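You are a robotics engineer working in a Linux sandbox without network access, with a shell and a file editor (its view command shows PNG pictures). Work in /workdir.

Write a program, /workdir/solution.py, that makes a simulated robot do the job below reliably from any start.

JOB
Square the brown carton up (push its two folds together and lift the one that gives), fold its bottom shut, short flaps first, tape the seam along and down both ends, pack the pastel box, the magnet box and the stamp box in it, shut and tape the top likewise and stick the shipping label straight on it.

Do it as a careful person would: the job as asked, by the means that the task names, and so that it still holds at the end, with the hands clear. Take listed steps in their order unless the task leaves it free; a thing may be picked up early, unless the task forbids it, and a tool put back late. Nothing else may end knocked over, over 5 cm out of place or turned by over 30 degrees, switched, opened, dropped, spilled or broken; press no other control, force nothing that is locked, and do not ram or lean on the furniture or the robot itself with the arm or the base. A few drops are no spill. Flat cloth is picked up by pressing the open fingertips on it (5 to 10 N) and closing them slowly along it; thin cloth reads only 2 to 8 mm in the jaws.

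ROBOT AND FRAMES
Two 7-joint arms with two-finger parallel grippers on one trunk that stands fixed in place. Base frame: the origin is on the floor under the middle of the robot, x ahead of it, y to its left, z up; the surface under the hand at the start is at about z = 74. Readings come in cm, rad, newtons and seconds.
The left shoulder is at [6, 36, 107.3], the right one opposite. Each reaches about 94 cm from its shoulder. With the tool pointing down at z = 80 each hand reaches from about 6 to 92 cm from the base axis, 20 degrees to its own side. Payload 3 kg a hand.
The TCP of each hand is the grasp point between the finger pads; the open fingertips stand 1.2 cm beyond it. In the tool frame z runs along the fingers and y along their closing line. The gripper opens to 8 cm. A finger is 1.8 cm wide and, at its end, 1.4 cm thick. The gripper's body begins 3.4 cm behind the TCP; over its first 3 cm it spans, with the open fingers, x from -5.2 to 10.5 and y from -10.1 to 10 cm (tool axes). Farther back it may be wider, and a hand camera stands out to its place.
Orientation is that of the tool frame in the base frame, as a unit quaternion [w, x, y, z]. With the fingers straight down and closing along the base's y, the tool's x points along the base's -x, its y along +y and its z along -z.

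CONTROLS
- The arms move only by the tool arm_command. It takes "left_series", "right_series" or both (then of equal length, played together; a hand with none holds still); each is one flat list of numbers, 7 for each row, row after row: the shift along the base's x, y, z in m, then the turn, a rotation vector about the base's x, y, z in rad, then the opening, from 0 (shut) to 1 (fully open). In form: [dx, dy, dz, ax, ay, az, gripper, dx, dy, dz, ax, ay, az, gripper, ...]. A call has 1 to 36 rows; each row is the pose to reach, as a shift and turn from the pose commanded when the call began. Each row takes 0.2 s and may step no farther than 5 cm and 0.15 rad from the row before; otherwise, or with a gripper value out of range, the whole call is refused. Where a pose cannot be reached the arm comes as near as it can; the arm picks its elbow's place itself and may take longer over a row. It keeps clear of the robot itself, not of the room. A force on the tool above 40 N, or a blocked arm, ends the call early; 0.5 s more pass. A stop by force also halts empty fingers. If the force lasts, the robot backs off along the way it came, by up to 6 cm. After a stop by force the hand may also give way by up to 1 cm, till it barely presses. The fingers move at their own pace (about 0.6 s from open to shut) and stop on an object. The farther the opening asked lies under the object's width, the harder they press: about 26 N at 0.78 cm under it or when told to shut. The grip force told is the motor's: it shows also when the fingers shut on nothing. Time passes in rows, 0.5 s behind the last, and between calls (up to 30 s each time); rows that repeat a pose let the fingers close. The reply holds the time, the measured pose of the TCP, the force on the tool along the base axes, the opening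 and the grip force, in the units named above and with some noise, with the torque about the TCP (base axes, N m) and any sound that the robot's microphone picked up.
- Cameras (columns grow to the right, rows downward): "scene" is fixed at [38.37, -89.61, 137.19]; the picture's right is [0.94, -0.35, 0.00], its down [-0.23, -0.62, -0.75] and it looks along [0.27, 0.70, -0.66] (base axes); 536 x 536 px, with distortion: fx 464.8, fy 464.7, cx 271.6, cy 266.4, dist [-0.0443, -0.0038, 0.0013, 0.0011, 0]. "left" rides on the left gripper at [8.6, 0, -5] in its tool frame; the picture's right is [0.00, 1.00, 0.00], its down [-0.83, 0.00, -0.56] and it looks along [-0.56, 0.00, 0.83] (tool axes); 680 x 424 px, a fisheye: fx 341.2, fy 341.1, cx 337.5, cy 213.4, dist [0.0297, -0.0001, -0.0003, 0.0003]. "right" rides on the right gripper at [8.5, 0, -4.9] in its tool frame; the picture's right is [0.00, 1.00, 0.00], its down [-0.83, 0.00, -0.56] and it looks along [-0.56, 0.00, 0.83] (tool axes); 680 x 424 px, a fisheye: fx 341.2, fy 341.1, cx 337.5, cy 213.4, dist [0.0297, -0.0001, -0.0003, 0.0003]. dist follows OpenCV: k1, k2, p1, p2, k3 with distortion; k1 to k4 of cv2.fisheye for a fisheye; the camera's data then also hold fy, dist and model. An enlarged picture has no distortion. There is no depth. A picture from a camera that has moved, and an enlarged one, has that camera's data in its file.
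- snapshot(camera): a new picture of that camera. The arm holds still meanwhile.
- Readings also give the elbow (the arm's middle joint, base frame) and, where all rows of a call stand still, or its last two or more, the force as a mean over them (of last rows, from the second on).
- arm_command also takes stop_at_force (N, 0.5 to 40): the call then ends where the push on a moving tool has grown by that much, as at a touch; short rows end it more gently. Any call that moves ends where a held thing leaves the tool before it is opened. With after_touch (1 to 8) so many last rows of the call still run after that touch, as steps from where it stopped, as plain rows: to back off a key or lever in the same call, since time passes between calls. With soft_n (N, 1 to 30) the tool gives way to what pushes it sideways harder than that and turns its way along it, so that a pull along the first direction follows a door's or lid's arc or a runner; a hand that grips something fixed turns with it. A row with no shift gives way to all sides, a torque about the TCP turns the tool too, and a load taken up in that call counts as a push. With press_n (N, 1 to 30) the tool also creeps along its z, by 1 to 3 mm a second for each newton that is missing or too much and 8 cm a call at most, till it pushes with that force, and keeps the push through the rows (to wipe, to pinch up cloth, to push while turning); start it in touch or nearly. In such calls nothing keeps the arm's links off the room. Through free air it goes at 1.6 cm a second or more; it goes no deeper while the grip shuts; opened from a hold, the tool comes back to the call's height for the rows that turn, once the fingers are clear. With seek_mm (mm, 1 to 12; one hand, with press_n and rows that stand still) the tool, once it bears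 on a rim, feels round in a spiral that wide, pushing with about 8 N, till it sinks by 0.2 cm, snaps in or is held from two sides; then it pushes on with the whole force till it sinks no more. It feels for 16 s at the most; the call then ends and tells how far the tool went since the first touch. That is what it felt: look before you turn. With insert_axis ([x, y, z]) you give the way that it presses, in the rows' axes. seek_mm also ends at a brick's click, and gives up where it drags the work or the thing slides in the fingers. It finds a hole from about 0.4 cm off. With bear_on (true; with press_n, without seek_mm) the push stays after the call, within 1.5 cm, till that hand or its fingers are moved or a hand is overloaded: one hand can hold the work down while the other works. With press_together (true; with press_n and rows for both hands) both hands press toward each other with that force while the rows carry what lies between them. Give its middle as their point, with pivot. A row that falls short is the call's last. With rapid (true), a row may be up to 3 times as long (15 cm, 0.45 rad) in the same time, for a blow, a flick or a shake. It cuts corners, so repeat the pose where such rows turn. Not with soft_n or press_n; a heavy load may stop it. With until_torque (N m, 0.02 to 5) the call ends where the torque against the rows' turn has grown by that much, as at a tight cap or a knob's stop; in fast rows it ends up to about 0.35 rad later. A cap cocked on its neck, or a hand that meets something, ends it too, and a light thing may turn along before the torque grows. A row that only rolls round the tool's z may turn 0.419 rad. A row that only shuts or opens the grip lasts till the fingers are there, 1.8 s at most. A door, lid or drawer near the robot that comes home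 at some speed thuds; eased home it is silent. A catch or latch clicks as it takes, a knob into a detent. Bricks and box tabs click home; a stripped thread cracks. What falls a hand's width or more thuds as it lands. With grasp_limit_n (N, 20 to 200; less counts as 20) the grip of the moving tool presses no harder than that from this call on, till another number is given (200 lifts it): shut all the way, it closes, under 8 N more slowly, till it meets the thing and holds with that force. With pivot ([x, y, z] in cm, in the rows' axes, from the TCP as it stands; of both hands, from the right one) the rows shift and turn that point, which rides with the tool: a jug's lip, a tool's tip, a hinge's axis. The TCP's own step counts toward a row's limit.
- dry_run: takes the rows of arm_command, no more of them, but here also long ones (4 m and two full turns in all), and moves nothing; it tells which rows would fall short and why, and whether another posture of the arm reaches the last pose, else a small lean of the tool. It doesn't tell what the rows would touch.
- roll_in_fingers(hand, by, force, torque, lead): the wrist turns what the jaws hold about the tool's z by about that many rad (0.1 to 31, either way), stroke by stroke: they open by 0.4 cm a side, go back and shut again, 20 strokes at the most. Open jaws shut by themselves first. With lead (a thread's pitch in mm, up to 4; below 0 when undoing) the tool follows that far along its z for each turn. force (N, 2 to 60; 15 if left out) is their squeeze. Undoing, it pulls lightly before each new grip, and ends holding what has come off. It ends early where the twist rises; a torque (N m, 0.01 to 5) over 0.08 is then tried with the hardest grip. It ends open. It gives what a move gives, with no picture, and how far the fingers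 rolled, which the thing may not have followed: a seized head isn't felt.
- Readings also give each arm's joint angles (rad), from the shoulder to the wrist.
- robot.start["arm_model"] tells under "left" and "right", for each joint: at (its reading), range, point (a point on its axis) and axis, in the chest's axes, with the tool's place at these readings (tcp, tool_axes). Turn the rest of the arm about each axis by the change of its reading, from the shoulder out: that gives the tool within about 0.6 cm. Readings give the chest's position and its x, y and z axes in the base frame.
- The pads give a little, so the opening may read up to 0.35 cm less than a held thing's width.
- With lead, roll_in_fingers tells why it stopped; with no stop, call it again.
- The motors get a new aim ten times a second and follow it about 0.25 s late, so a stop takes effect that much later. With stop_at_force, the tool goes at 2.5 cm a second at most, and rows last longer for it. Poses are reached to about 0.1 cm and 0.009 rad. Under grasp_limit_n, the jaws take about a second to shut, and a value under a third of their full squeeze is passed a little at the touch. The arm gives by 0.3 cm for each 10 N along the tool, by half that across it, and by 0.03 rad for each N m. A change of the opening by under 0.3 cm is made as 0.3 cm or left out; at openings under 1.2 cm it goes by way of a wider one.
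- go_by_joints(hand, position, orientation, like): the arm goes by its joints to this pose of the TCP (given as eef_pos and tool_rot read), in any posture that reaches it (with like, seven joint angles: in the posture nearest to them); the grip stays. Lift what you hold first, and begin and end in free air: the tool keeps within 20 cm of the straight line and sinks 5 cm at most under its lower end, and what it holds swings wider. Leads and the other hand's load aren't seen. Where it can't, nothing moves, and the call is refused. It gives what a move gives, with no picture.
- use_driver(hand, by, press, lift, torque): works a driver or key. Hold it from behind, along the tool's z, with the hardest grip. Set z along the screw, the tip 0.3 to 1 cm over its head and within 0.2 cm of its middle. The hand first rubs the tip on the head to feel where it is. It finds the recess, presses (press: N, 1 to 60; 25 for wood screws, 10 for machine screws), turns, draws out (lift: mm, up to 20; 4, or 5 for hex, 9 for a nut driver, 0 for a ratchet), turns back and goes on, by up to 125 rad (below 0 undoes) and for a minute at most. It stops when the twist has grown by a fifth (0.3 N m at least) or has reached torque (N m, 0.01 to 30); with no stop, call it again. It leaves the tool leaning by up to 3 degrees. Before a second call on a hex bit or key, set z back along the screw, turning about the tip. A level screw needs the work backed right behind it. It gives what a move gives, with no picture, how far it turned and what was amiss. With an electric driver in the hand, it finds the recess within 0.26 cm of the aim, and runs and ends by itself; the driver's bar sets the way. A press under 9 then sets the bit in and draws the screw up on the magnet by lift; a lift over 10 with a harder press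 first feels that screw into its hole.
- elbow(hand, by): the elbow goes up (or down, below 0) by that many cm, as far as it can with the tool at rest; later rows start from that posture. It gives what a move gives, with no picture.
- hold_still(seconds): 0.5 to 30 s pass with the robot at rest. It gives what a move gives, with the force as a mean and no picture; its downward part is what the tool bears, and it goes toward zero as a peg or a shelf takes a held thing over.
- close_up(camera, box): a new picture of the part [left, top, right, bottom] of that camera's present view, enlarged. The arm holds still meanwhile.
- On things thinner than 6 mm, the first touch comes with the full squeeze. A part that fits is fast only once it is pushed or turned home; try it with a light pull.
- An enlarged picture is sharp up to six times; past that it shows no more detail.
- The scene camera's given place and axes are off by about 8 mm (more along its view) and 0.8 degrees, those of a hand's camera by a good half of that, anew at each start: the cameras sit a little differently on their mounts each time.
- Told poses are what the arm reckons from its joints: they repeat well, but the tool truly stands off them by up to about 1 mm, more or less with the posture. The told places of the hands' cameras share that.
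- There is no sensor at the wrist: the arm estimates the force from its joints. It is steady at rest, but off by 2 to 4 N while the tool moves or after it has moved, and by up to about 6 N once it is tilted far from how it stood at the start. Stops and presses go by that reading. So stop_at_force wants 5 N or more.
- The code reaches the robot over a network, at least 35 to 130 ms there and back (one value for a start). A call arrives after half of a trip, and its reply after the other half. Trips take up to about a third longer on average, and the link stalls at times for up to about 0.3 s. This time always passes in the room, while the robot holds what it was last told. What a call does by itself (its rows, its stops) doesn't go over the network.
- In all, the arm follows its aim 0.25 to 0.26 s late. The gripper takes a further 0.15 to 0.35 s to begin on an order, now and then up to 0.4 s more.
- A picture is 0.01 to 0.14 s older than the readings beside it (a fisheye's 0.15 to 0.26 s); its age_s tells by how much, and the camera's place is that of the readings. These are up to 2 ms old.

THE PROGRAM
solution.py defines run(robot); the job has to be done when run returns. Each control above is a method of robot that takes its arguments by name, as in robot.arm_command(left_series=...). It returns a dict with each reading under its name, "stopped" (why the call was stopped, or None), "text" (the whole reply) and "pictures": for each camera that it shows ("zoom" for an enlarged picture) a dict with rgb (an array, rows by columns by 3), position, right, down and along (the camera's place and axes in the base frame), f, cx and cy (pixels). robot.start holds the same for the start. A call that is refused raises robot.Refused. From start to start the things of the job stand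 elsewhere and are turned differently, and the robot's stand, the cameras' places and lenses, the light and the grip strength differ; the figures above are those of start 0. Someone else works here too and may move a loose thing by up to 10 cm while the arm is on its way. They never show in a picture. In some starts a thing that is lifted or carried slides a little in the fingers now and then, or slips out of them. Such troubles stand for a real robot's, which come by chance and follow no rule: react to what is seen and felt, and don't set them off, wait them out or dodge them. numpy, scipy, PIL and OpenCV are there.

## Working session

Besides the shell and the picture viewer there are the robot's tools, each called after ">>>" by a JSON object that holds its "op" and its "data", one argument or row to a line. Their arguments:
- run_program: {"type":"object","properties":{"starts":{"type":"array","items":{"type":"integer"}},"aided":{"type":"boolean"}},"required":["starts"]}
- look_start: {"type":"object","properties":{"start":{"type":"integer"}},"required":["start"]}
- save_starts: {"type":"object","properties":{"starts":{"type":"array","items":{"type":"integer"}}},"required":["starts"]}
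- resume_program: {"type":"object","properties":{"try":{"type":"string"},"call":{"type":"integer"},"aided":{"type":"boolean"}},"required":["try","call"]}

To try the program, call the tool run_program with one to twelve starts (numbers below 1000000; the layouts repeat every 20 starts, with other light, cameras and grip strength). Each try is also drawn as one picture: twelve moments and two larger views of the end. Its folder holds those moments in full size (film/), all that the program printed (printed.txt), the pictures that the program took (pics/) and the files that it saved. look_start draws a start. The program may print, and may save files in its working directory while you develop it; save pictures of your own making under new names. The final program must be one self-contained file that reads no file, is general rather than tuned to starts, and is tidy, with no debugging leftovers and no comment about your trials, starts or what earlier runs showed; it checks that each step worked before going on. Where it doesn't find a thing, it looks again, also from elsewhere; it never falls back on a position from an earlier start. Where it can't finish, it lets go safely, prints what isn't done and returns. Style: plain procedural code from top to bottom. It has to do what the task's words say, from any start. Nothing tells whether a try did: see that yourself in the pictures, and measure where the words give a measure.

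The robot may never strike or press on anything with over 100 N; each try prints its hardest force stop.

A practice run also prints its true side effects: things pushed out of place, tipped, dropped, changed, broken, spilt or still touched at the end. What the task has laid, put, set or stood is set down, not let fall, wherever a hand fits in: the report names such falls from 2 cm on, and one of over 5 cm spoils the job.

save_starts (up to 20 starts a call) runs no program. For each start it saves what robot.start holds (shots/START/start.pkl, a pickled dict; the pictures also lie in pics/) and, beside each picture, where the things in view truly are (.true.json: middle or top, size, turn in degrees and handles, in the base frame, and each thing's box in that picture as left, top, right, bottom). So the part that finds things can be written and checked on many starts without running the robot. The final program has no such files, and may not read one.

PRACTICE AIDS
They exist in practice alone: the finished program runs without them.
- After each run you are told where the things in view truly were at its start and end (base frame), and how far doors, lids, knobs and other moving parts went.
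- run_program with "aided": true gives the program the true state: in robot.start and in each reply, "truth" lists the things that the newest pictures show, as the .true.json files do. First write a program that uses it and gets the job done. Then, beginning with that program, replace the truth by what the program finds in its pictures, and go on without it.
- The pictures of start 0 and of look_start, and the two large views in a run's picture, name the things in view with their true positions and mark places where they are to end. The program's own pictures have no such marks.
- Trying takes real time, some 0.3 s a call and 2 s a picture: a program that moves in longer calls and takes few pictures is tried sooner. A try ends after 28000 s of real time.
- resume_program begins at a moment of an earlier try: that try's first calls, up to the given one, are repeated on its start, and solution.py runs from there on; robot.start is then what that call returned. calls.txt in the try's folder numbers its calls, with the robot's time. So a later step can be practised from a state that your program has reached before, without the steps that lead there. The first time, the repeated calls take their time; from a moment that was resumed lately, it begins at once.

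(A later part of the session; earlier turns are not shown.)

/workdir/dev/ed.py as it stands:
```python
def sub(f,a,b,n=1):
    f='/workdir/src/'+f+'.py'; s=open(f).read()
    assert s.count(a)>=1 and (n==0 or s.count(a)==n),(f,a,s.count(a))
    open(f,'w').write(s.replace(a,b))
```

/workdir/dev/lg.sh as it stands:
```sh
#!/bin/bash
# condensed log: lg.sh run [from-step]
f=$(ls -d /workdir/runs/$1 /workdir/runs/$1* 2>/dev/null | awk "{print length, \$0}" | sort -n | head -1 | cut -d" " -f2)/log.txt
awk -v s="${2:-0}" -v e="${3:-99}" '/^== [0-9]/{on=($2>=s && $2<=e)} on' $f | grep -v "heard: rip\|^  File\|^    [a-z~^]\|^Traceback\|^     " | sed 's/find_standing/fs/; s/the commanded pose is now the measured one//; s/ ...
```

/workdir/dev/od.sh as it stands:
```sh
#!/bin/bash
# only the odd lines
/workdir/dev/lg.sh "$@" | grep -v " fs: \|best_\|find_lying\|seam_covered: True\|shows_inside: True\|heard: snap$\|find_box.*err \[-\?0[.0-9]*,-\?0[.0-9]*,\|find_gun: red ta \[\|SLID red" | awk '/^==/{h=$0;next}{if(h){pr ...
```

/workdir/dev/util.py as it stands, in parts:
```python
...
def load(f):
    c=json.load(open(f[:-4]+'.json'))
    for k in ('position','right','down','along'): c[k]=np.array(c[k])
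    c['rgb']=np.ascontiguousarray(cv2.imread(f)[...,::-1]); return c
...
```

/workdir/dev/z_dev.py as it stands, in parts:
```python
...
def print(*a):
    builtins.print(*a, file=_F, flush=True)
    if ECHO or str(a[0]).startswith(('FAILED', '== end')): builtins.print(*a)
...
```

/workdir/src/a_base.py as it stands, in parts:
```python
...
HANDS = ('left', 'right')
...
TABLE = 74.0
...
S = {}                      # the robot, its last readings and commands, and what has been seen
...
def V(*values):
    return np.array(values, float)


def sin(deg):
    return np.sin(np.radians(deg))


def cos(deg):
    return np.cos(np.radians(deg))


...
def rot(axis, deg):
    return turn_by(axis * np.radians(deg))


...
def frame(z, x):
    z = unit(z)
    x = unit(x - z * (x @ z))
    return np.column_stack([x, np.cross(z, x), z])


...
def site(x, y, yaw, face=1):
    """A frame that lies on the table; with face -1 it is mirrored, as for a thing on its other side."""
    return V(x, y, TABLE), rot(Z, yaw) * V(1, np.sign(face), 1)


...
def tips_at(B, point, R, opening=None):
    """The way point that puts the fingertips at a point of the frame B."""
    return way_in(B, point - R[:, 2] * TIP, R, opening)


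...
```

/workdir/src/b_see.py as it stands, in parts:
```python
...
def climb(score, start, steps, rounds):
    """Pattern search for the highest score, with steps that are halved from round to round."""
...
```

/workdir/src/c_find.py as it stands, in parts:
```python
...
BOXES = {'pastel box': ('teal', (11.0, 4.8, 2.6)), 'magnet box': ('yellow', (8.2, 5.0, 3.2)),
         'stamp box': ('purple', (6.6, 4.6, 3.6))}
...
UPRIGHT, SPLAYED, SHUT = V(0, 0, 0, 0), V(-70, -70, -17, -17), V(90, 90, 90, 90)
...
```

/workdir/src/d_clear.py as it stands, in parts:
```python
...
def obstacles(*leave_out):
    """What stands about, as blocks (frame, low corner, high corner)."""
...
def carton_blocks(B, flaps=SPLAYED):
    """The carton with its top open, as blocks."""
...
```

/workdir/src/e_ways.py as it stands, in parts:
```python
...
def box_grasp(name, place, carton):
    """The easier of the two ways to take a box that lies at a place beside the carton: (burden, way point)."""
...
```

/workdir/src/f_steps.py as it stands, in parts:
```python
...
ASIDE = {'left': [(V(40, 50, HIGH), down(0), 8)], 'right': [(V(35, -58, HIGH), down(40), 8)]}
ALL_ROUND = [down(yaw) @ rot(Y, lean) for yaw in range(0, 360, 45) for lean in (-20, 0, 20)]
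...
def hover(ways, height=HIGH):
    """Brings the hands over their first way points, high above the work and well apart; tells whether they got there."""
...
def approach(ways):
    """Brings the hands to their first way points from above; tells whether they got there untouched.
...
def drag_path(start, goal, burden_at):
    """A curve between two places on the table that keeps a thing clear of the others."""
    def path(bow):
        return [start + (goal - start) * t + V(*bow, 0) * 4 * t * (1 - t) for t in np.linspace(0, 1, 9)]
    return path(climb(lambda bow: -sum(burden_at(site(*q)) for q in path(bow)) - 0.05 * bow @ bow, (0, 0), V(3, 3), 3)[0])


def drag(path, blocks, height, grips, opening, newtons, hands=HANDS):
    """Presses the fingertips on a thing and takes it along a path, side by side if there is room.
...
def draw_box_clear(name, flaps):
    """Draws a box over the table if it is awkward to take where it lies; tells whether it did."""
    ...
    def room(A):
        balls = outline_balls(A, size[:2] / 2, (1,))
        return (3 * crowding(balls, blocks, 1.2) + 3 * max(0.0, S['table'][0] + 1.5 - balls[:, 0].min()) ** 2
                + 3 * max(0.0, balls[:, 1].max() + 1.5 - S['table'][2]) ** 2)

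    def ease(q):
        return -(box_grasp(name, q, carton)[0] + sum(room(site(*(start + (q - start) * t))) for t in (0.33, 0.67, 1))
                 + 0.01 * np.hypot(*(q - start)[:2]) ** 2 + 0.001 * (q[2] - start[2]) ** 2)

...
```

```bash
cd /workdir; cp -r src src_bak_098; cd dev; cat > t.py <<'EOF'
from ed import sub
sub('f_steps', '''def drag(path, blocks, height, grips, opening, newtons, hands=HANDS):
    """Presses the fingertips on a thing and takes it along a path, side by side if there is room.

    The grips to choose from are rotations in the thing's frame.
    """
    def way(place, up):
        return tips_at(site(*place), Z * (height + up), R, opening)
''', '''def drag(path, blocks, spot, grips, opening, newtons, hands=HANDS):
    """Presses the fingertips on a thing and takes it along a path, side by side if there is room.

    The spot, and the rotations of the grips to choose from, are in the thing's frame.
    """
    def way(place, up):
        return tips_at(site(*place), spot + Z * up, R, opening)
''')
sub('f_steps', '''    _, hand, R = min(choices, key=lambda choice: choice[0])
    if approach(''', '''    _, hand, R = min(choices, key=lambda choice: choice[0])
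    hover({other: ASIDE[other] for other in hands if other != hand})
    if approach(''')
sub('f_steps', "- TABLE - height\n", "- TABLE - spot[2]\n")
sub('f_steps', "drag(path, obstacles(), 1.25, (", "drag(path, obstacles(), Z * 1.25, (")
sub('f_steps', "blocks, hub[2] - TABLE, ALL_ROUND", "blocks, Z * (hub[2] - TABLE), ALL_ROUND")
sub('f_steps', '''    tries = [start + V(r * cos(a), r * sin(a), 0) for r in (4, 9) for a in range(0, 360, 45)]
''', '''    tries = [start + V(r * cos(a), r * sin(a), turn) for r in (4, 9, 15, 22) for a in range(0, 360, 30) for turn in (0, 45, -45)]
''')
sub('f_steps', '''    drag(drag_path(start, goal, room), blocks, size[2], ALL_ROUND, 1.6, 7)
''', '''    back = rot(Z, -(start + goal)[2] / 2) @ V(*(start - goal)[:2], 0)       # pressed behind its middle, it does not tip
    drag(drag_path(start, goal, room), blocks, back / (np.linalg.norm(back) + 1) + Z * size[2], ALL_ROUND, 1.6, 7)
''')
EOF
python3 t.py; cd ..; diff -r src_bak_098 src | head -60; cat dev/h.py | head -70; ls runs | tail -30
```

```text
diff -r src_bak_098/f_steps.py src/f_steps.py
134c134
< def drag(path, blocks, height, grips, opening, newtons, hands=HANDS):
---
> def drag(path, blocks, spot, grips, opening, newtons, hands=HANDS):
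137c137
<     The grips to choose from are rotations in the thing's frame.
---
>     The spot, and the rotations of the grips to choose from, are in the thing's frame.
140c140
<         return tips_at(site(*place), Z * (height + up), R, opening)
---
>         return tips_at(site(*place), spot + Z * up, R, opening)
147a148
>     hover({other: ASIDE[other] for other in hands if other != hand})
151c152
<         up = to_base(aim(hand), Z * TIP)[2] - TABLE - height
---
>         up = to_base(aim(hand), Z * TIP)[2] - TABLE - spot[2]
210c211
<             drag(path, obstacles(), 1.25, (down(90), down(-90)), 8, 10)
---
>             drag(path, obstacles(), Z * 1.25, (down(90), down(-90)), 8, 10)
336c337
<             drag([V(*hub[:2], place[2]) + back * t for t in np.linspace(0, 1, 9)], blocks, hub[2] - TABLE, ALL_ROUND, 3.5, 9, ['right'])
---
>             drag([V(*hub[:2], place[2]) + back * t for t in np.linspace(0, 1, 9)], blocks, Z * (hub[2] - TABLE), ALL_ROUND, 3.5, 9, ['right'])
542c543
<     tries = [start + V(r * cos(a), r * sin(a), 0) for r in (4, 9) for a in range(0, 360, 45)]
---
>     tries = [start + V(r * cos(a), r * sin(a), turn) for r in (4, 9, 15, 22) for a in range(0, 360, 30) for turn in (0, 45, -45)]
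546c547,548
<     drag(drag_path(start, goal, room), blocks, size[2], ALL_ROUND, 1.6, 7)
---
>     back = rot(Z, -(start + goal)[2] / 2) @ V(*(start - goal)[:2], 0)       # pressed behind its middle, it does not tip
>     drag(drag_path(start, goal, room), blocks, back / (np.linalg.norm(back) + 1) + Z * size[2], ALL_ROUND, 1.6, 7)
import glob,pickle,json,time,sys
for _f in sorted(glob.glob('/workdir/src/[a-y]_*.py')): exec(compile(open(_f).read(),_f,'exec'))
def save(im,f='/workdir/pics/m.png'): cv2.imwrite(f,np.ascontiguousarray(np.clip(im,0,255).astype(np.uint8)[...,::-1] if im.ndim==3 else np.clip(im,0,255).astype(np.uint8)))
def tile(ims,cols):
    ims=list(ims)+[np.zeros_like(ims[0])]*(-len(ims)%cols)
    return np.vstack([np.hstack(ims[i:i+cols]) for i in range(0,len(ims),cols)])
def surveys():
    for f in sorted(glob.glob('/workdir/runs/04[78]*/survey.pkl')):
        n=int(f.split('start')[1].split('/')[0]); S.clear(); S['mount']={h:np.zeros(6) for h in HANDS}; S['cast']={h:np.zeros(2) for h in HANDS}
        pics=pickle.load(open(f,'rb')); T={t['name']:t for p in pics for t in p['truth']}
        yield n,pics,T
def true_flat(T):
    t=T['brown carton']; yaw=t['yaw']+90; c=V(*t['centre'][:2],0)-rot(Z,yaw)@Y*7.5
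    return V(c[0],c[1],yaw)
def true_place(t,dy=0): return V(*t['centre'][:2],t['yaw']+dy)
def err(a,b,per=360): return 'None' if a is None else '(%.2f %.2f %.1f)'%(a[0]-b[0],a[1]-b[1],wrap(a[2]-b[2],per))
def layout(n):
    T={}
    for c in ('left','right','scene'):
        d=json.load(open(f'/workdir/shots/{n%20}/pics/000_{c}.true.json'))
        d=d if isinstance(d,list) else d.get('things',d)
        T.update({t['name']:t for t in d})
    return T
_surveys=surveys
def surveys():
    for n,pics,T in _surveys(): yield n,pics,{**layout(n),**T}
def layouts():
    L=pickle.load(open('/workdir/dev/layouts.pkl','rb'))
    if L[3]['gun'] is None: L[3]['gun']=V(53,-56,10); L[4]['gun']=V(53,-66,10)
    L[17]['card']=V(86,-24,-6); L[7]['card']=V(90,-27,5); L[9]['card']=V(72,-28,-7)
    return L
def px(p): p=np.asarray(p); return np.stack([(42-p[...,1])*2.6,(102-p[...,0])*2.6],-1).astype(np.int32)
def draw(im,place,lo,hi,col,t=1):
    cv2.polylines(im,[px(to_base(site(*place),[(lo[0],lo[1],0),(hi[0],lo[1],0),(hi[0],hi[1],0),(lo[0],hi[1],0)]))],True,col,t)
def draw_layout(n,l):
    im=np.full((240,300,3),255,np.uint8); cv2.putText(im,str(n),(4,16),0,0.5,(0,0,0),1)
    cv2.line(im,px(V(l['table'][0],42)).tolist(),px(V(l['table'][0],-80)).tolist(),(150,150,150))
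    for s in (36,-36): cv2.circle(im,px(V(12,s)).tolist(),3,(0,0,0),-1)
    draw(im,l['card'],(0,-21),(16,21),(0,0,255)); draw(im,l['gun'],(-15.3,-2.9),(-2,-0.7),(255,0,0)); draw(im,l['gun'],(-3,-6.2),(15.3,6.2),(255,0,0))
    draw(im,l['flat'],-FLAT,FLAT,(160,110,50)); draw(im,l['label'],(-3.3,-6),(8.5,6),(0,0,0)); draw(im,l['label'],-LABEL,LABEL,(120,120,120))
    for b,c in zip(BOXES,((0,160,160),(200,180,0),(150,0,200))): draw(im,l[b],-V(*BOXES[b][1])/2,V(*BOXES[b][1])/2,c,2)
    cv2.rectangle(im,(0,0),(299,239),(0,0,0)); return im
def use_layout(l):
    S.update(table=l['table'],card=l['card'],gun=l['gun'],label=l['label'],boxes={b:(l[b],BOXES[b][1]) for b in BOXES})
def load_log(run):
    S['mount'],S['cast'],S['table'],L,P=pickle.load(open(glob.glob(f'/workdir/runs/{run}*/log.pkl')[0],'rb'))
    S['P']={p['n']:dict(p,truth=t) for p,t in P}
    return [(l[0],[S['P'][n] for n in l[1]])+l[2:] for l in L]
def crop(p,c,half=9,n=240,im=None):
    uv=project(p,V(*c)); r=int(half*p['f']/np.linalg.norm(V(*c)-p['position']))
    M=np.float32([[n/2/r,0,n/2-uv[0]*n/2/r],[0,n/2/r,n/2-uv[1]*n/2/r]])
    return cv2.warpAffine(p['rgb'] if im is None else im,M,(n,n))
def ev_im(e): return np.dstack([np.clip(-e,0,1)*200,np.clip(e,0,1)*255,e*0]).astype(np.uint8)
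def load_plain(run, survey=True):
    """pictures of an unaided run, by number"""
    from PIL import Image
    P={}
    for f in sorted(glob.glob(f'/workdir/runs/{run}/pics/*.png')):
        n,hand=f.split('/')[-1][:-4].split('_')[:2]
        if hand not in HANDS: continue
        p=json.load(open(f[:-4]+'.json')); p={k:(np.array(v) if isinstance(v,list) else v) for k,v in p.items()}
        A=np.column_stack([p['right'],p['down'],p['along']]); a=np.radians(34)
        M=np.column_stack([(0,1,0),(-np.cos(a),0,-np.sin(a)),(-np.sin(a),0,np.cos(a))])
        R=A@M.T
        p.update(rgb=np.array(Image.open(f).convert('RGB')),hand=hand,tool=R,tcp=p['position']-R@V(8.55,0,-4.95),opening=8,n=int(n))
        if int(n): P[int(n)]=p
    S['mount']={h:np.zeros(6) for h in HANDS}; S['cast']={h:np.zeros(2) for h in HANDS}
    first=list(P.values())[:6]
    if survey: learn_cast(first); calibrate(first); S['table']=find_table(first)
    return P
093_start215
093_start217
093_start219
094_start205
095_start200
095_start201
095_start202
095_start203
095_start205
095_start206
095_start207
095_start208
095_start210
095_start211
095_start216
095_start218
096_start200
097_start211
097_start300
097_start302
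097_start304
097_start307
097_start309
097_start312
097_start313
097_start314
097_start315
097_start317
097_start319
098_start313
```

```bash
cd /workdir/dev; cat > t1.py <<'EOF'
from h import *
import os
def drag(path, blocks, spot, *a): print('     drag', np.round(path[0]), '>', np.round(path[4]), '>', np.round(path[-1]), np.round(spot,1), 'burden', round(box_grasp(NAME,path[0],carton_blocks(site(*S['carton'])))[0],1), '>', round(box_grasp(NAME,path[-1],carton_blocks(site(*S['carton'])))[0],1))
for r in sorted(glob.glob('/workdir/runs/09[57]*')):
    if not os.path.exists(r+'/state8.pkl'): continue
    s7=pickle.load(open(r+'/state7.pkl','rb')); s8=pickle.load(open(r+'/state8.pkl','rb'))
    S.clear(); S.update(s7); S['carton']=s8['carton']; S['caution']=1.7
    print(r.split('/')[-1], np.round(S['carton']))
    for NAME in 2*list(BOXES):
        t=time.time(); did=draw_box_clear(NAME, UPRIGHT)
        if time.time()-t>0.5: print('   ',NAME,did,'%.1fs'%(time.time()-t), round(box_grasp(NAME,S['boxes'][NAME][0],carton_blocks(site(*S['carton'])))[0],1))
EOF
python3 t1.py
```

```text
095_start200 [ 58. -30.  62.]Traceback (most recent call last):
  File "/workdir/dev/t1.py", line 10, in <module>
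    t=time.time(); did=draw_box_clear(NAME, UPRIGHT)
                       ~~~~~~~~~~~~~~^^^^^^^^^^^^^^^
  File "/workdir/src/f_steps.py", line 548, in draw_box_clear
    drag(drag_path(start, goal, room), blocks, back / (np.linalg.norm(back) + 1) + Z * size[2], ALL_ROUND, 1.6, 7)
    ~~~~^^^^^^^^^^^^^^^^^^^^^^^^^^^^^^^^^^^^^^^^^^^^^^^^^^^^^^^^^^^^^^^^^^^^^^^^^^^^^^^^^^^^^^^^^^^^^^^^^^^^^^^^^^
  File "/workdir/src/f_steps.py", line 148, in drag
    hover({other: ASIDE[other] for other in hands if other != hand})
    ~~~~~^^^^^^^^^^^^^^^^^^^^^^^^^^^^^^^^^^^^^^^^^^^^^^^^^^^^^^^^^^^
  File "/workdir/src/f_steps.py", line 40, in hover
    order = sorted(goal, key=lambda h: -np.linalg.norm(goal[h][0] - pos(HANDS[h == 'left'])))
  File "/workdir/src/f_steps.py", line 40, in <lambda>
    order = sorted(goal, key=lambda h: -np.linalg.norm(goal[h][0] - pos(HANDS[h == 'left'])))
                                                                    ~~~^^^^^^^^^^^^^^^^^^^^
  File "/workdir/src/a_base.py", line 180, in pos
    return V(*S['read'][hand + '_eef_pos'])
              ~^^^^^^^^
KeyError: 'read'
```

```bash
cd /workdir/dev; sed -i 's/^for r in sorted/import h; h.drag=drag\nfor r in sorted/' t1.py; python3 t1.py
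```

```text
095_start200 [ 58. -30.  62.]
     drag [49. -7. 79.] > [49. -5. 79.] > [49. -4. 79.] [-0.8 -0.2  2.6] burden 6.0 > 0.0
    pastel box True 1.3s 0.0
     drag [ 67. -12.  39.] > [66. -9. 39.] > [64. -6. 39.] [-0.1 -0.9  3.6] burden 17.0 > 0.0
    stamp box True 1.4s 0.0
095_start201 [ 57. -22.  58.]
     drag [55.  4.  3.] > [55.  5.  3.] > [55.  6.  3.] [-0.  -0.7  3.2] burden 3.2 > 0.0
    magnet box True 1.2s 0.0
095_start202 [ 62. -21.  60.]
     drag [56.  1.  2.] > [61.  3.  2.] > [65.  4.  2.] [-0.9 -0.3  2.6] burden 19.0 > 0.0
    pastel box True 1.3s 0.0
     drag [81. -0. 53.] > [79. -0. 68.] > [78. -0. 83.] [ 0.3 -0.7  3.6] burden 103.6 > 0.0
    stamp box True 1.3s 0.0
095_start203 [ 56. -24.  54.]
     drag [62.  4. 76.] > [60. 22. 76.] > [60. 23. 76.] [-0.9 -0.3  2.6] burden 7.7 > 0.0
    pastel box True 1.6s 0.0
     drag [59.  1. -1.] > [59.  2. -1.] > [59.  3. -1.] [ 0.  -0.7  3.2] burden 2.6 > 0.0
    magnet box True 1.4s 0.0
     drag [ 71.  -4. 144.] > [ 71.  -4. 133.] > [ 70.  -4. 122.] [-0.2 -0.3  3.6] burden 5.9 > 0.2
    stamp box True 1.4s 0.2
095_start205 [ 56. -22.  55.]
095_start206 [ 54. -23.  51.]
095_start207 [ 56. -19.  60.]
     drag [68.  4. -6.] > [56.  5.  1.] > [57.  7.  9.] [ 0.9 -0.3  2.6] burden 18.1 > 0.2
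    pastel box True 1.5s 0.2
     drag [50. 12. 22.] > [50. 14. 22.] > [50. 16. 22.] [-0.3 -0.7  3.6] burden 8.4 > 0.0
    stamp box True 1.5s 0.0
095_start208 [ 55. -27.  66.]
     drag [ 82.  -3. 102.] > [80. -3. 99.] > [77. -3. 95.] [-0.1 -0.8  3.2] burden 104.1 > 0.0
    magnet box True 1.3s 0.0
     drag [ 66.  -5. 155.] > [ 68.  -5. 151.] > [ 69.  -5. 148.] [0.7 0.4 3.6] burden 2.7 > 0.0
    stamp box True 1.1s 0.0
     drag [77. -3. 95.] > [78. -1. 95.] > [79.  0. 95.] [-0.7  0.5  3.2] burden 2.3 > 0.9
    magnet box True 1.1s 0.9
095_start210 [ 50. -34.  62.]
     drag [ 68.  -5. 130.] > [ 84.   9. 107.] > [80. 14. 85.] [-0.6  0.7  2.6] burden 17.0 > 0.0
    pastel box True 1.5s 0.0
     drag [ 70.  -8. 152.] > [ 70. -11. 152.] > [ 70. -13. 152.] [ 0.4 -0.7  3.2] burden 10.8 > 0.0
    magnet box True 1.7s 0.0
     drag [ 51. -11. 160.] > [ 51.  -9. 160.] > [ 51.  -8. 160.] [-0.3  0.7  3.6] burden 14.8 > 0.0
    stamp box True 1.5s 0.0
095_start211 [ 50. -18.  52.]
095_start216 [ 53. -25.  51.]
     drag [48. 17. 56.] > [46. 17. 56.] > [45. 18. 56.] [ 0.2 -0.7  3.2] burden 10.0 > 0.0
    magnet box True 1.3s 0.0
     drag [ 51.   4. 156.] > [ 50.   4. 156.] > [ 49.   5. 156.] [-0.6 -0.3  3.6] burden 4.7 > 0.0
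    stamp box True 1.4s 0.0
095_start218 [ 56. -18.  57.]
097_start211 [ 50. -22.  50.]
097_start300 [ 55. -30.  61.]
     drag [48. -7. 78.] > [48. -5. 78.] > [48. -4. 78.] [-0.7 -0.2  2.6] burden 13.2 > 0.0
    pastel box True 1.3s 0.0
097_start302 [ 61. -24.  59.]
     drag [56.  1.  2.] > [56. 19.  2.] > [56. 20.  2.] [-0.  -0.9  2.6] burden 10.5 > 0.0
    pastel box True 1.8s 0.0
     drag [58.  1.  2.] > [57.  2.  2.] > [57.  3.  2.] [ 0.2 -0.7  3.2] burden 8.3 > 0.0
    magnet box True 1.7s 0.0
     drag [81. -0. 52.] > [80.  1. 52.] > [79.  3. 52.] [-0.3 -0.7  3.6] burden 103.9 > 0.0
    stamp box True 1.3s 0.0
097_start304 [ 56. -31.  61.]
097_start307 [ 56. -22.  56.]
     drag [ 62.  -0. 167.] > [ 61.   3. 167.] > [ 60.   5. 167.] [-0.5  0.7  2.6] burden 8.9 > 0.0
    pastel box True 1.6s 0.0
097_start309 [ 54. -23.  52.]
     drag [ 41.   3. 172.] > [ 36. -13. 146.] > [ 33. -12. 120.] [ 0.1 -0.9  2.6] burden 15.5 > 0.8
    pastel box True 1.2s 0.8
     drag [52.  6. 97.] > [53.  4. 94.] > [54.  2. 90.] [0.8 0.1 3.6] burden 16.7 > 0.0
    stamp box True 1.1s 0.0
097_start312 [ 51. -29.  47.]
     drag [46.  0. 84.] > [35. 16. 65.] > [35. 19. 46.] [-0.5 -0.8  2.6] burden 2.1 > 0.0
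    pastel box True 1.2s 0.0
097_start314 [ 60. -26.  58.]
     drag [ 48.  -6. 127.] > [ 50.  -4. 112.] > [49. -1. 97.] [-0.7  0.5  2.6] burden 15.8 > 0.5
    pastel box True 1.4s 0.5
     drag [66. -4. 62.] > [66. -3. 58.] > [66. -1. 55.] [-0.7 -0.4  3.6] burden 6.7 > 0.0
    stamp box True 1.0s 0.0
097_start315 [ 58. -22.  57.]
     drag [48.  6. 16.] > [45. 23. 16.] > [43. 34. 16.] [-0.1 -1.   2.6] burden 7.2 > 0.0
    pastel box True 1.4s 0.0
097_start317 [ 61. -25.  59.]
     drag [61. 10. 90.] > [59. 14. 90.] > [57. 18. 90.] [-0.8 -0.4  2.6] burden 38.0 > 0.0
    pastel box True 1.6s 0.0
     drag [ 57.  -5. 145.] > [ 57.  -3. 145.] > [ 56.  -1. 145.] [-0.6  0.5  3.2] burden 14.4 > 0.0
    magnet box True 1.5s 0.0
     drag [ 68.  -3. 151.] > [ 71.  -3. 140.] > [ 73.  -4. 128.] [0.7 0.4 3.6] burden 18.2 > 0.1
    stamp box True 1.6s 0.1
097_start319 [ 61. -25.  55.]
     drag [53. -2. 16.] > [55. -0. 16.] > [56.  2. 16.] [-0.7 -0.4  3.2] burden 14.2 > 0.0
    magnet box True 1.0s 0.0
     drag [ 80. -12. 123.] > [ 77.  -9. 112.] > [ 74.  -6. 101.] [-0.8 -0.3  3.6] burden 113.8 > 0.0
    stamp box True 1.0s 0.0
```

```bash
cd /workdir/dev; cat > t.py <<'EOF'
from ed import sub
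sub('f_steps', '''    tries = [start + V(r * cos(a), r * sin(a), turn) for r in (4, 9, 15, 22) for a in range(0, 360, 30) for turn in (0, 45, -45)]
    goal = climb(ease, max(tries, key=ease), V(2, 2, 15), 2)[0]
''', '''    goal = start
    for distances, turns in (((4, 9), (0,)), ((9, 15, 22), (0, 45, -45))):
        if goal is start or ease(goal) < -7:
            tries = [start + V(r * cos(a), r * sin(a), turn) for r in distances for a in range(0, 360, 30) for turn in turns]
            goal = max([goal, climb(ease, max(tries, key=ease), V(2, 2, 15), 2)[0]], key=ease)
            print('       ease', round(ease(goal), 1))
''')
sub('f_steps', "sum(room(site(*(start + (q - start) * t))) for t in (0.33, 0.67, 1))", "sum(room(site(*(start + (q - start) * t / 6))) for t in range(1, 7)) / 2")
EOF
python3 t.py; python3 t1.py | grep -v True | grep -B1 -A3 "ease -[0-9][0-9]\|ease -[5-9]"; W=200 ./od.sh 097_start319 | grep -n -i "find_box\|MOVED" | head -40
```

```text
095_start203 [ 56. -24.  54.]
       ease -10.8
       ease -10.8
     drag [62.  4. 76.] > [60. 22. 80.] > [59. 22. 84.] [-0.9 -0.3  2.6] burden 7.7 > 0.0
       ease -0.1
     drag [59.  1. -1.] > [59.  2. -1.] > [59.  3. -1.] [ 0.  -0.7  3.2] burden 2.6 > 0.0
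--
095_start207 [ 56. -19.  60.]
       ease -9.6
       ease -9.6
     drag [68.  4. -6.] > [56.  5.  1.] > [57.  7.  9.] [ 0.9 -0.3  2.6] burden 18.1 > 0.2
       ease -0.2
     drag [50. 12. 22.] > [50. 14. 22.] > [50. 16. 22.] [-0.3 -0.7  3.6] burden 8.4 > 0.0
--
095_start210 [ 50. -34.  62.]
       ease -28.3
       ease -25.1
     drag [ 68.  -5. 130.] > [ 50.  -4. 152.] > [ 44.  -3. 175.] [-0.9 -0.4  2.6] burden 17.0 > 0.0
       ease -0.2
     drag [ 70.  -8. 152.] > [ 70. -11. 152.] > [ 70. -13. 152.] [ 0.4 -0.7  3.2] burden 10.8 > 0.0
--
097_start302 [ 61. -24.  59.]
       ease -10.7
       ease -10.7
     drag [56.  1.  2.] > [56. 18.  2.] > [56. 19.  2.] [-0.  -0.9  2.6] burden 10.5 > 0.0
       ease -0.1
     drag [58.  1.  2.] > [57.  2.  2.] > [57.  3.  2.] [ 0.2 -0.7  3.2] burden 8.3 > 0.0
--
097_start309 [ 54. -23.  52.]
       ease -12.7
       ease -12.7
     drag [ 41.   3. 172.] > [ 37. -13. 168.] > [ 34. -11. 164.] [-0.2 -0.9  2.6] burden 15.5 > 0.9
       ease -0.2
     drag [52.  6. 97.] > [53.  4. 94.] > [54.  2. 90.] [0.8 0.1 3.6] burden 16.7 > 0.0
097_start312 [ 51. -29.  47.]
       ease -11.9
       ease -11.7
     drag [46.  0. 84.] > [36.  4. 80.] > [32.  8. 76.] [-0.3 -0.9  2.6] burden 2.1 > 0.0
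097_start314 [ 60. -26.  58.]
       ease -0.7
--
097_start315 [ 58. -22.  57.]
       ease -17.3
       ease -14.9
     drag [48.  6. 16.] > [42. 22. 16.] > [41. 32. 16.] [-0.  -1.   2.6] burden 7.2 > 0.0
097_start317 [ 61. -25.  59.]
       ease -0.8
9:   #347 MOVED magnet box [53.3,-1.8,75.6]>[54.2,2.8,75.6] yaw 17>17 tilt 0
10:   #357 REFUSED go_by_joints it found no way there; nothing moved
11:   #357 REFUSED go_by_joints it found no way there; nothing moved
12:   #364 MOVED stamp box [80,-11.5,75.8]>[80.2,-21,75.8] yaw 124>125 tilt 0
16:   #466 MOVED pastel box [61.2,-25.2,75.7]>[63.7,-20.3,75.7] yaw -35>7 tilt 0
17:   #466 MOVED magnet box [61.3,-25.2,78.6]>[63.7,-20.2,78.6] yaw 145>-173 tilt 0
20:   #471 MOVED pastel box [63.7,-20.3,75.7]>[57,-26.2,75.7] yaw 7>8 tilt 0
21:   #471 MOVED magnet box [63.7,-20.2,78.6]>[56.7,-26.2,78.6] yaw -173>-172 tilt 0
22:  #476 find_box: stamp box NOT FOUND
23:  #482 find_box: stamp box NOT FOUND
24:  #490 find_box: stamp box NOT FOUND
25:   #503 MOVED stamp box [80.2,-21,75.8]>[79.6,-17.4,75.8] yaw 125>124 tilt 0
27:  #512 find_box: stamp box NOT FOUND
28:  #518 find_box: stamp box NOT FOUND
29:  #526 find_box: stamp box NOT FOUND
30:   #539 MOVED stamp box [79.6,-17.4,75.8]>[78.2,-9.7,75.8] yaw 124>125 tilt 0
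31:   #549 REFUSED go_by_joints it found no way there; nothing moved
32:   #549 REFUSED go_by_joints it found no way there; nothing moved
33:   #555 MOVED pastel box [57,-26.2,75.7]>[56.4,-26.7,75.7] yaw 8>9 tilt 0
34:   #555 MOVED magnet box [56.7,-26.2,78.6]>[56.2,-26.7,78.6] yaw -172>-171 tilt 0
35:   #556 MOVED pastel box [56.4,-26.7,75.7]>[56,-27,75.7] yaw 9>10 tilt 0
36:   #556 MOVED magnet box [56.2,-26.7,78.6]>[55.7,-27,78.6] yaw -171>-170 tilt 0
37:   #558 MOVED stamp box [78.2,-9.7,75.8]>[77.4,-6.9,75.8] yaw 125>125 tilt 0
38:  #595 find_box: stamp  [56,-25,19.2] err [0.4,1.8,9.2] z82 tilt0
40:   #616 REFUSED go_by_joints it found no way there; nothing moved
41:   #617 REFUSED go_by_joints it found no way there; nothing moved
42:   #623 REFUSED go_by_joints it found no way there; nothing moved
44:   #636 MOVED pastel box [56,-27,75.7]>[55.6,-27.1,75.6] yaw 10>10 tilt 0
48:   #648 REFUSED go_by_joints it found no way there; nothing moved
49:   #649 REFUSED go_by_joints it found no way there; nothing moved
50:   #655 REFUSED go_by_joints it found no way there; nothing moved
52:   #666 MOVED magnet box [55.7,-27.1,78.6]>[55.2,-27.3,78.5] yaw -170>-171 tilt 0
53:   #666 MOVED stamp box [55.6,-26.8,82]>[55.2,-27,81.9] yaw -170>-171 tilt 0
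54:   #667 MOVED pastel box [55.6,-27.1,75.6]>[56.1,-25.4,75.6] yaw 10>-72 tilt 0
55:   #667 MOVED magnet box [55.2,-27.3,78.5]>[56,-25.2,78.5] yaw -171>108 tilt 0
56:   #667 MOVED stamp box [55.2,-27,81.9]>[56.3,-25.1,81.9] yaw -171>108 tilt 0
61:   #768 MOVED pastel box [56.1,-25.4,75.6]>[56.5,-24.5,75.6] yaw -72>-90 tilt 0
62:   #768 MOVED magnet box [56,-25.2,78.5]>[56.4,-24.3,78.5] yaw 108>90 tilt 0
63:   #768 MOVED stamp box [56.3,-25.1,81.9]>[56.7,-24.3,81.9] yaw 108>90 tilt 0
65:   #789 MOVED shipping l [77.4,8.9,81.5]>[77.5,8.8,82.1] yaw -97>-97 tilt 2
```

```bash
cd /workdir/dev; cat > t.py <<'EOF'
from ed import sub
sub('f_steps', '''    goal = start
    for distances, turns in (((4, 9), (0,)), ((9, 15, 22), (0, 45, -45))):
        if goal is start or ease(goal) < -7:
            tries = [start + V(r * cos(a), r * sin(a), turn) for r in distances for a in range(0, 360, 30) for turn in turns]
            goal = max([goal, climb(ease, max(tries, key=ease), V(2, 2, 15), 2)[0]], key=ease)
            print('       ease', round(ease(goal), 1))
''', '''    tries = [start + V(r * cos(a), r * sin(a), turn) for r in (4, 9, 15) for a in range(0, 360, 30) for turn in (0, 40, -40)]
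    goal = climb(ease, max(tries, key=ease), V(2, 2, 15), 2)[0]
    print('       ease', round(ease(goal), 1), [round(room(site(*(start + (goal - start) * t))),1) for t in np.linspace(0,1,9)])
''')
sub('f_steps', "sum(room(site(*(start + (q - start) * t / 6))) for t in range(1, 7)) / 2", "sum(room(site(*(start + (q - start) * t))) for t in (0.33, 0.67, 1))")
EOF
python3 t.py; python3 t1.py | grep -v True | grep -B1 -A1 "ease -[0-9][0-9]\|ease -[4-9]" | sed 's/np.float64//g'; for r in 095_start203 095_start210 097_start302 097_start315 097_start309 095_start207; do echo $r; grep "MOVED [pms][at]" ../runs/$r/log.txt | head -4; done
```

```text
095_start210 [ 50. -34.  62.]
       ease -19.1 [(29.0), (29.0), (18.7), (14.5), (10.3), (3.5), 0.0, 0.0, 0.0]
     drag [ 68.  -5. 130.] > [ 61. -16. 122.] > [ 62. -15. 115.] [ 0.4 -0.8  2.6] burden 17.0 > 1.0
--
097_start309 [ 54. -23.  52.]
       ease -8.1 [(14.5), (14.5), (9.7), (0.0), 0.0, 0.0, 0.0, 0.0, (0.1)]
     drag [ 41.   3. 172.] > [ 36. -13. 144.] > [ 33. -12. 117.] [ 0.1 -0.9  2.6] burden 15.5 > 0.8
--
097_start312 [ 51. -29.  47.]
       ease -6.0 [(8.4), (15.6), (13.8), (0.1), 0.0, 0.0, 0.0, 0.0, 0.0]
     drag [46.  0. 84.] > [34. 13. 84.] > [32. 14. 84.] [-0.6 -0.8  2.6] burden 2.1 > 0.0
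--
097_start315 [ 58. -22.  57.]
       ease -16.8 [(14.5), (14.5), (14.5), (14.5), (14.5), (0.6), 0.0, 0.0, 0.0]
     drag [48.  6. 16.] > [44. 20. 16.] > [48. 21. 16.] [-0.3 -0.9  2.6] burden 7.2 > 0.0
095_start203
   #366 MOVED pastel box [57.1,16.8,75.3]>[54.4,19.6,75.3] yaw 81>81 tilt 0
   #382 MOVED stamp box [70.8,-4.2,75.8]>[72.2,-4.9,75.8] yaw 145>141 tilt 0
   #452 MOVED magnet box [59.1,1.0,75.6]>[58.3,2.7,75.6] yaw 179>179 tilt 0
   #559 MOVED pastel box [56.5,-24.6,75.7]>[56.7,-24.6,75.7] yaw 144>109 tilt 0
095_start210
   #308 MOVED magnet box [69.8,-8.0,75.6]>[69.9,-12.9,75.6] yaw -27>-27 tilt 0
   #323 MOVED stamp box [51.1,-11.0,75.8]>[51.3,-7.1,75.8] yaw -20>-20 tilt 0
   #367 MOVED pastel box [49.4,5.3,75.3]>[47.7,6.0,75.3] yaw 70>67 tilt 0
   #391 MOVED pastel box [47.6,6.1,78.3]>[47.7,6.1,75.3] yaw 67>67 tilt 0
097_start302
   #304 MOVED pastel box [56.4,0.9,75.3]>[56.6,19.0,75.3] yaw -178>-178 tilt 0
   #304 MOVED magnet box [54.5,11.5,75.6]>[56.5,26.7,75.6] yaw 116>91 tilt 0
   #325 MOVED stamp box [80.7,-0.2,75.8]>[78.1,2.6,75.8] yaw 51>51 tilt 0
   #340 MOVED pastel box [56.6,19.0,75.3]>[56.6,8.7,75.3] yaw -178>-178 tilt 0
097_start315
   #301 MOVED pastel box [48.1,6.3,75.3]>[48.0,5.9,75.3] yaw 16>16 tilt 0
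   #302 MOVED pastel box [48.0,5.9,75.3]>[45.7,-2.6,75.3] yaw 16>22 tilt 0
   #308 MOVED pastel box [45.7,-2.6,75.3]>[46.2,-3.4,75.3] yaw 22>12 tilt 0
   #350 MOVED pastel box [46.2,-3.4,75.3]>[44.6,-0.8,75.3] yaw 12>12 tilt 0
097_start309
   #333 MOVED pastel box [40.9,2.9,75.3]>[35.6,-5.6,75.3] yaw 172>172 tilt 0
   #349 MOVED stamp box [52.5,6.2,75.8]>[52.5,5.7,75.8] yaw -83>-83 tilt 0
   #462 MOVED stamp box [52.5,5.7,75.8]>[47.0,5.4,75.8] yaw -83>-83 tilt 0
   #541 MOVED pastel box [54.3,-23.4,75.7]>[54.1,-23.8,75.7] yaw -38>-70 tilt 0
095_start207
   #65 MOVED pastel box [62.3,-0.2,75.3]>[63.2,3.5,75.3] yaw -12>-12 tilt 0
   #66 MOVED pastel box [63.2,3.5,75.3]>[63.5,4.8,75.3] yaw -12>-12 tilt 0
   #317 MOVED pastel box [63.5,4.8,75.3]>[62.6,7.4,75.3] yaw -12>-12 tilt 0
```

```bash
cd /workdir; for r in 097_start302 097_start315 097_start309 097_start312; do echo $r; grep "find_box" runs/$r/log.txt | head -7; done
```

```text
097_start302
  #23 find_box: pastel [56.4,0.8,1.5] err [0.0,-0.1,-0.5] z75.3 tilt0
  #23 find_box: magnet [54.5,11.5,115.5] err [0.0,-0.0,-0.5] z75.6 tilt0
  #23 find_box: stamp  [80.8,-0.3,52.5] err [0.1,-0.1,1.5] z75.8 tilt0
  #30 find_box: magnet [55.6,6.8,108.0] err [1.1,-4.8,-8.0] z75.6 tilt0
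  #63 find_box: magnet [54.5,10.9,114.0] err [0.0,-0.6,-2.0] z75.6 tilt0
  #81 find_box: magnet [57.7,1.0,2.0] err [3.2,-10.5,66.0] z75.6 tilt0
  #297 find_box: pastel [56.4,0.9,1.5] err [0.0,-0.0,-0.5] z75.3 tilt0
097_start315
  #24 find_box: pastel [48.1,6.2,15.5] err [0.0,-0.0,-0.5] z75.3 tilt0
  #24 find_box: magnet [45.4,15.8,89.2] err [-0.0,-0.1,0.2] z75.6 tilt0
  #24 find_box: stamp  [35.9,3.7,15.0] err [-0.1,-0.0,-1.0] z75.8 tilt0
  #31 find_box: magnet [46.2,7.6,111.2] err [0.9,-8.3,22.2] z75.6 tilt0
  #114 find_box: pastel [41.5,6.8,162.0] err [-6.6,0.5,-34.0] z75.3 tilt0
  #224 find_box: magnet [45.8,14.7,92.0] err [0.4,-1.2,3.0] z75.6 tilt0
  #248 find_box: pastel [48.2,6.2,15.5] err [0.1,-0.1,-0.5] z75.3 tilt0
097_start309
  #23 find_box: pastel [40.9,2.8,172.0] err [0.0,-0.1,0.0] z75.3 tilt0
  #23 find_box: magnet [41.7,13.3,80.5] err [-0.0,0.0,0.5] z75.6 tilt0
  #23 find_box: stamp  [52.5,6.1,97.2] err [0.0,-0.1,0.2] z75.8 tilt0
  #30 find_box: magnet [41.5,8.8,79.5] err [-0.2,-4.6,-0.5] z75.6 tilt0
  #60 find_box: magnet [42.2,4.5,84.2] err [0.5,-8.8,4.2] z75.6 tilt0
  #327 find_box: pastel [40.9,2.9,172.0] err [0.0,0.0,0.0] z75.3 tilt0
  #342 find_box: stamp  [52.6,6.1,96.5] err [0.1,-0.1,-0.5] z75.8 tilt0
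097_start312
  #23 find_box: pastel [35.8,8.7,102.8] err [-0.1,0.0,0.8] z75.3 tilt0
  #23 find_box: magnet [46.0,-1.3,80.2] err [-0.0,-0.0,0.2] z75.6 tilt0
  #23 find_box: stamp  [59.1,-2.3,86.0] err [0.1,0.1,1.0] z75.8 tilt0
  #244 find_box: pastel [46.0,0.4,83.8] err [10.1,-8.3,-18.2] z75.3 tilt0
  #285 find_box: pastel [36.0,8.8,102.2] err [0.1,0.1,0.2] z75.3 tilt0
  #293 find_box: pastel [35.8,8.7,103.0] err [-0.1,-0.0,1.0] z75.3 tilt0
  #342 find_box: pastel [36.0,4.8,102.8] err [0.1,0.0,0.8] z75.3 tilt0
```

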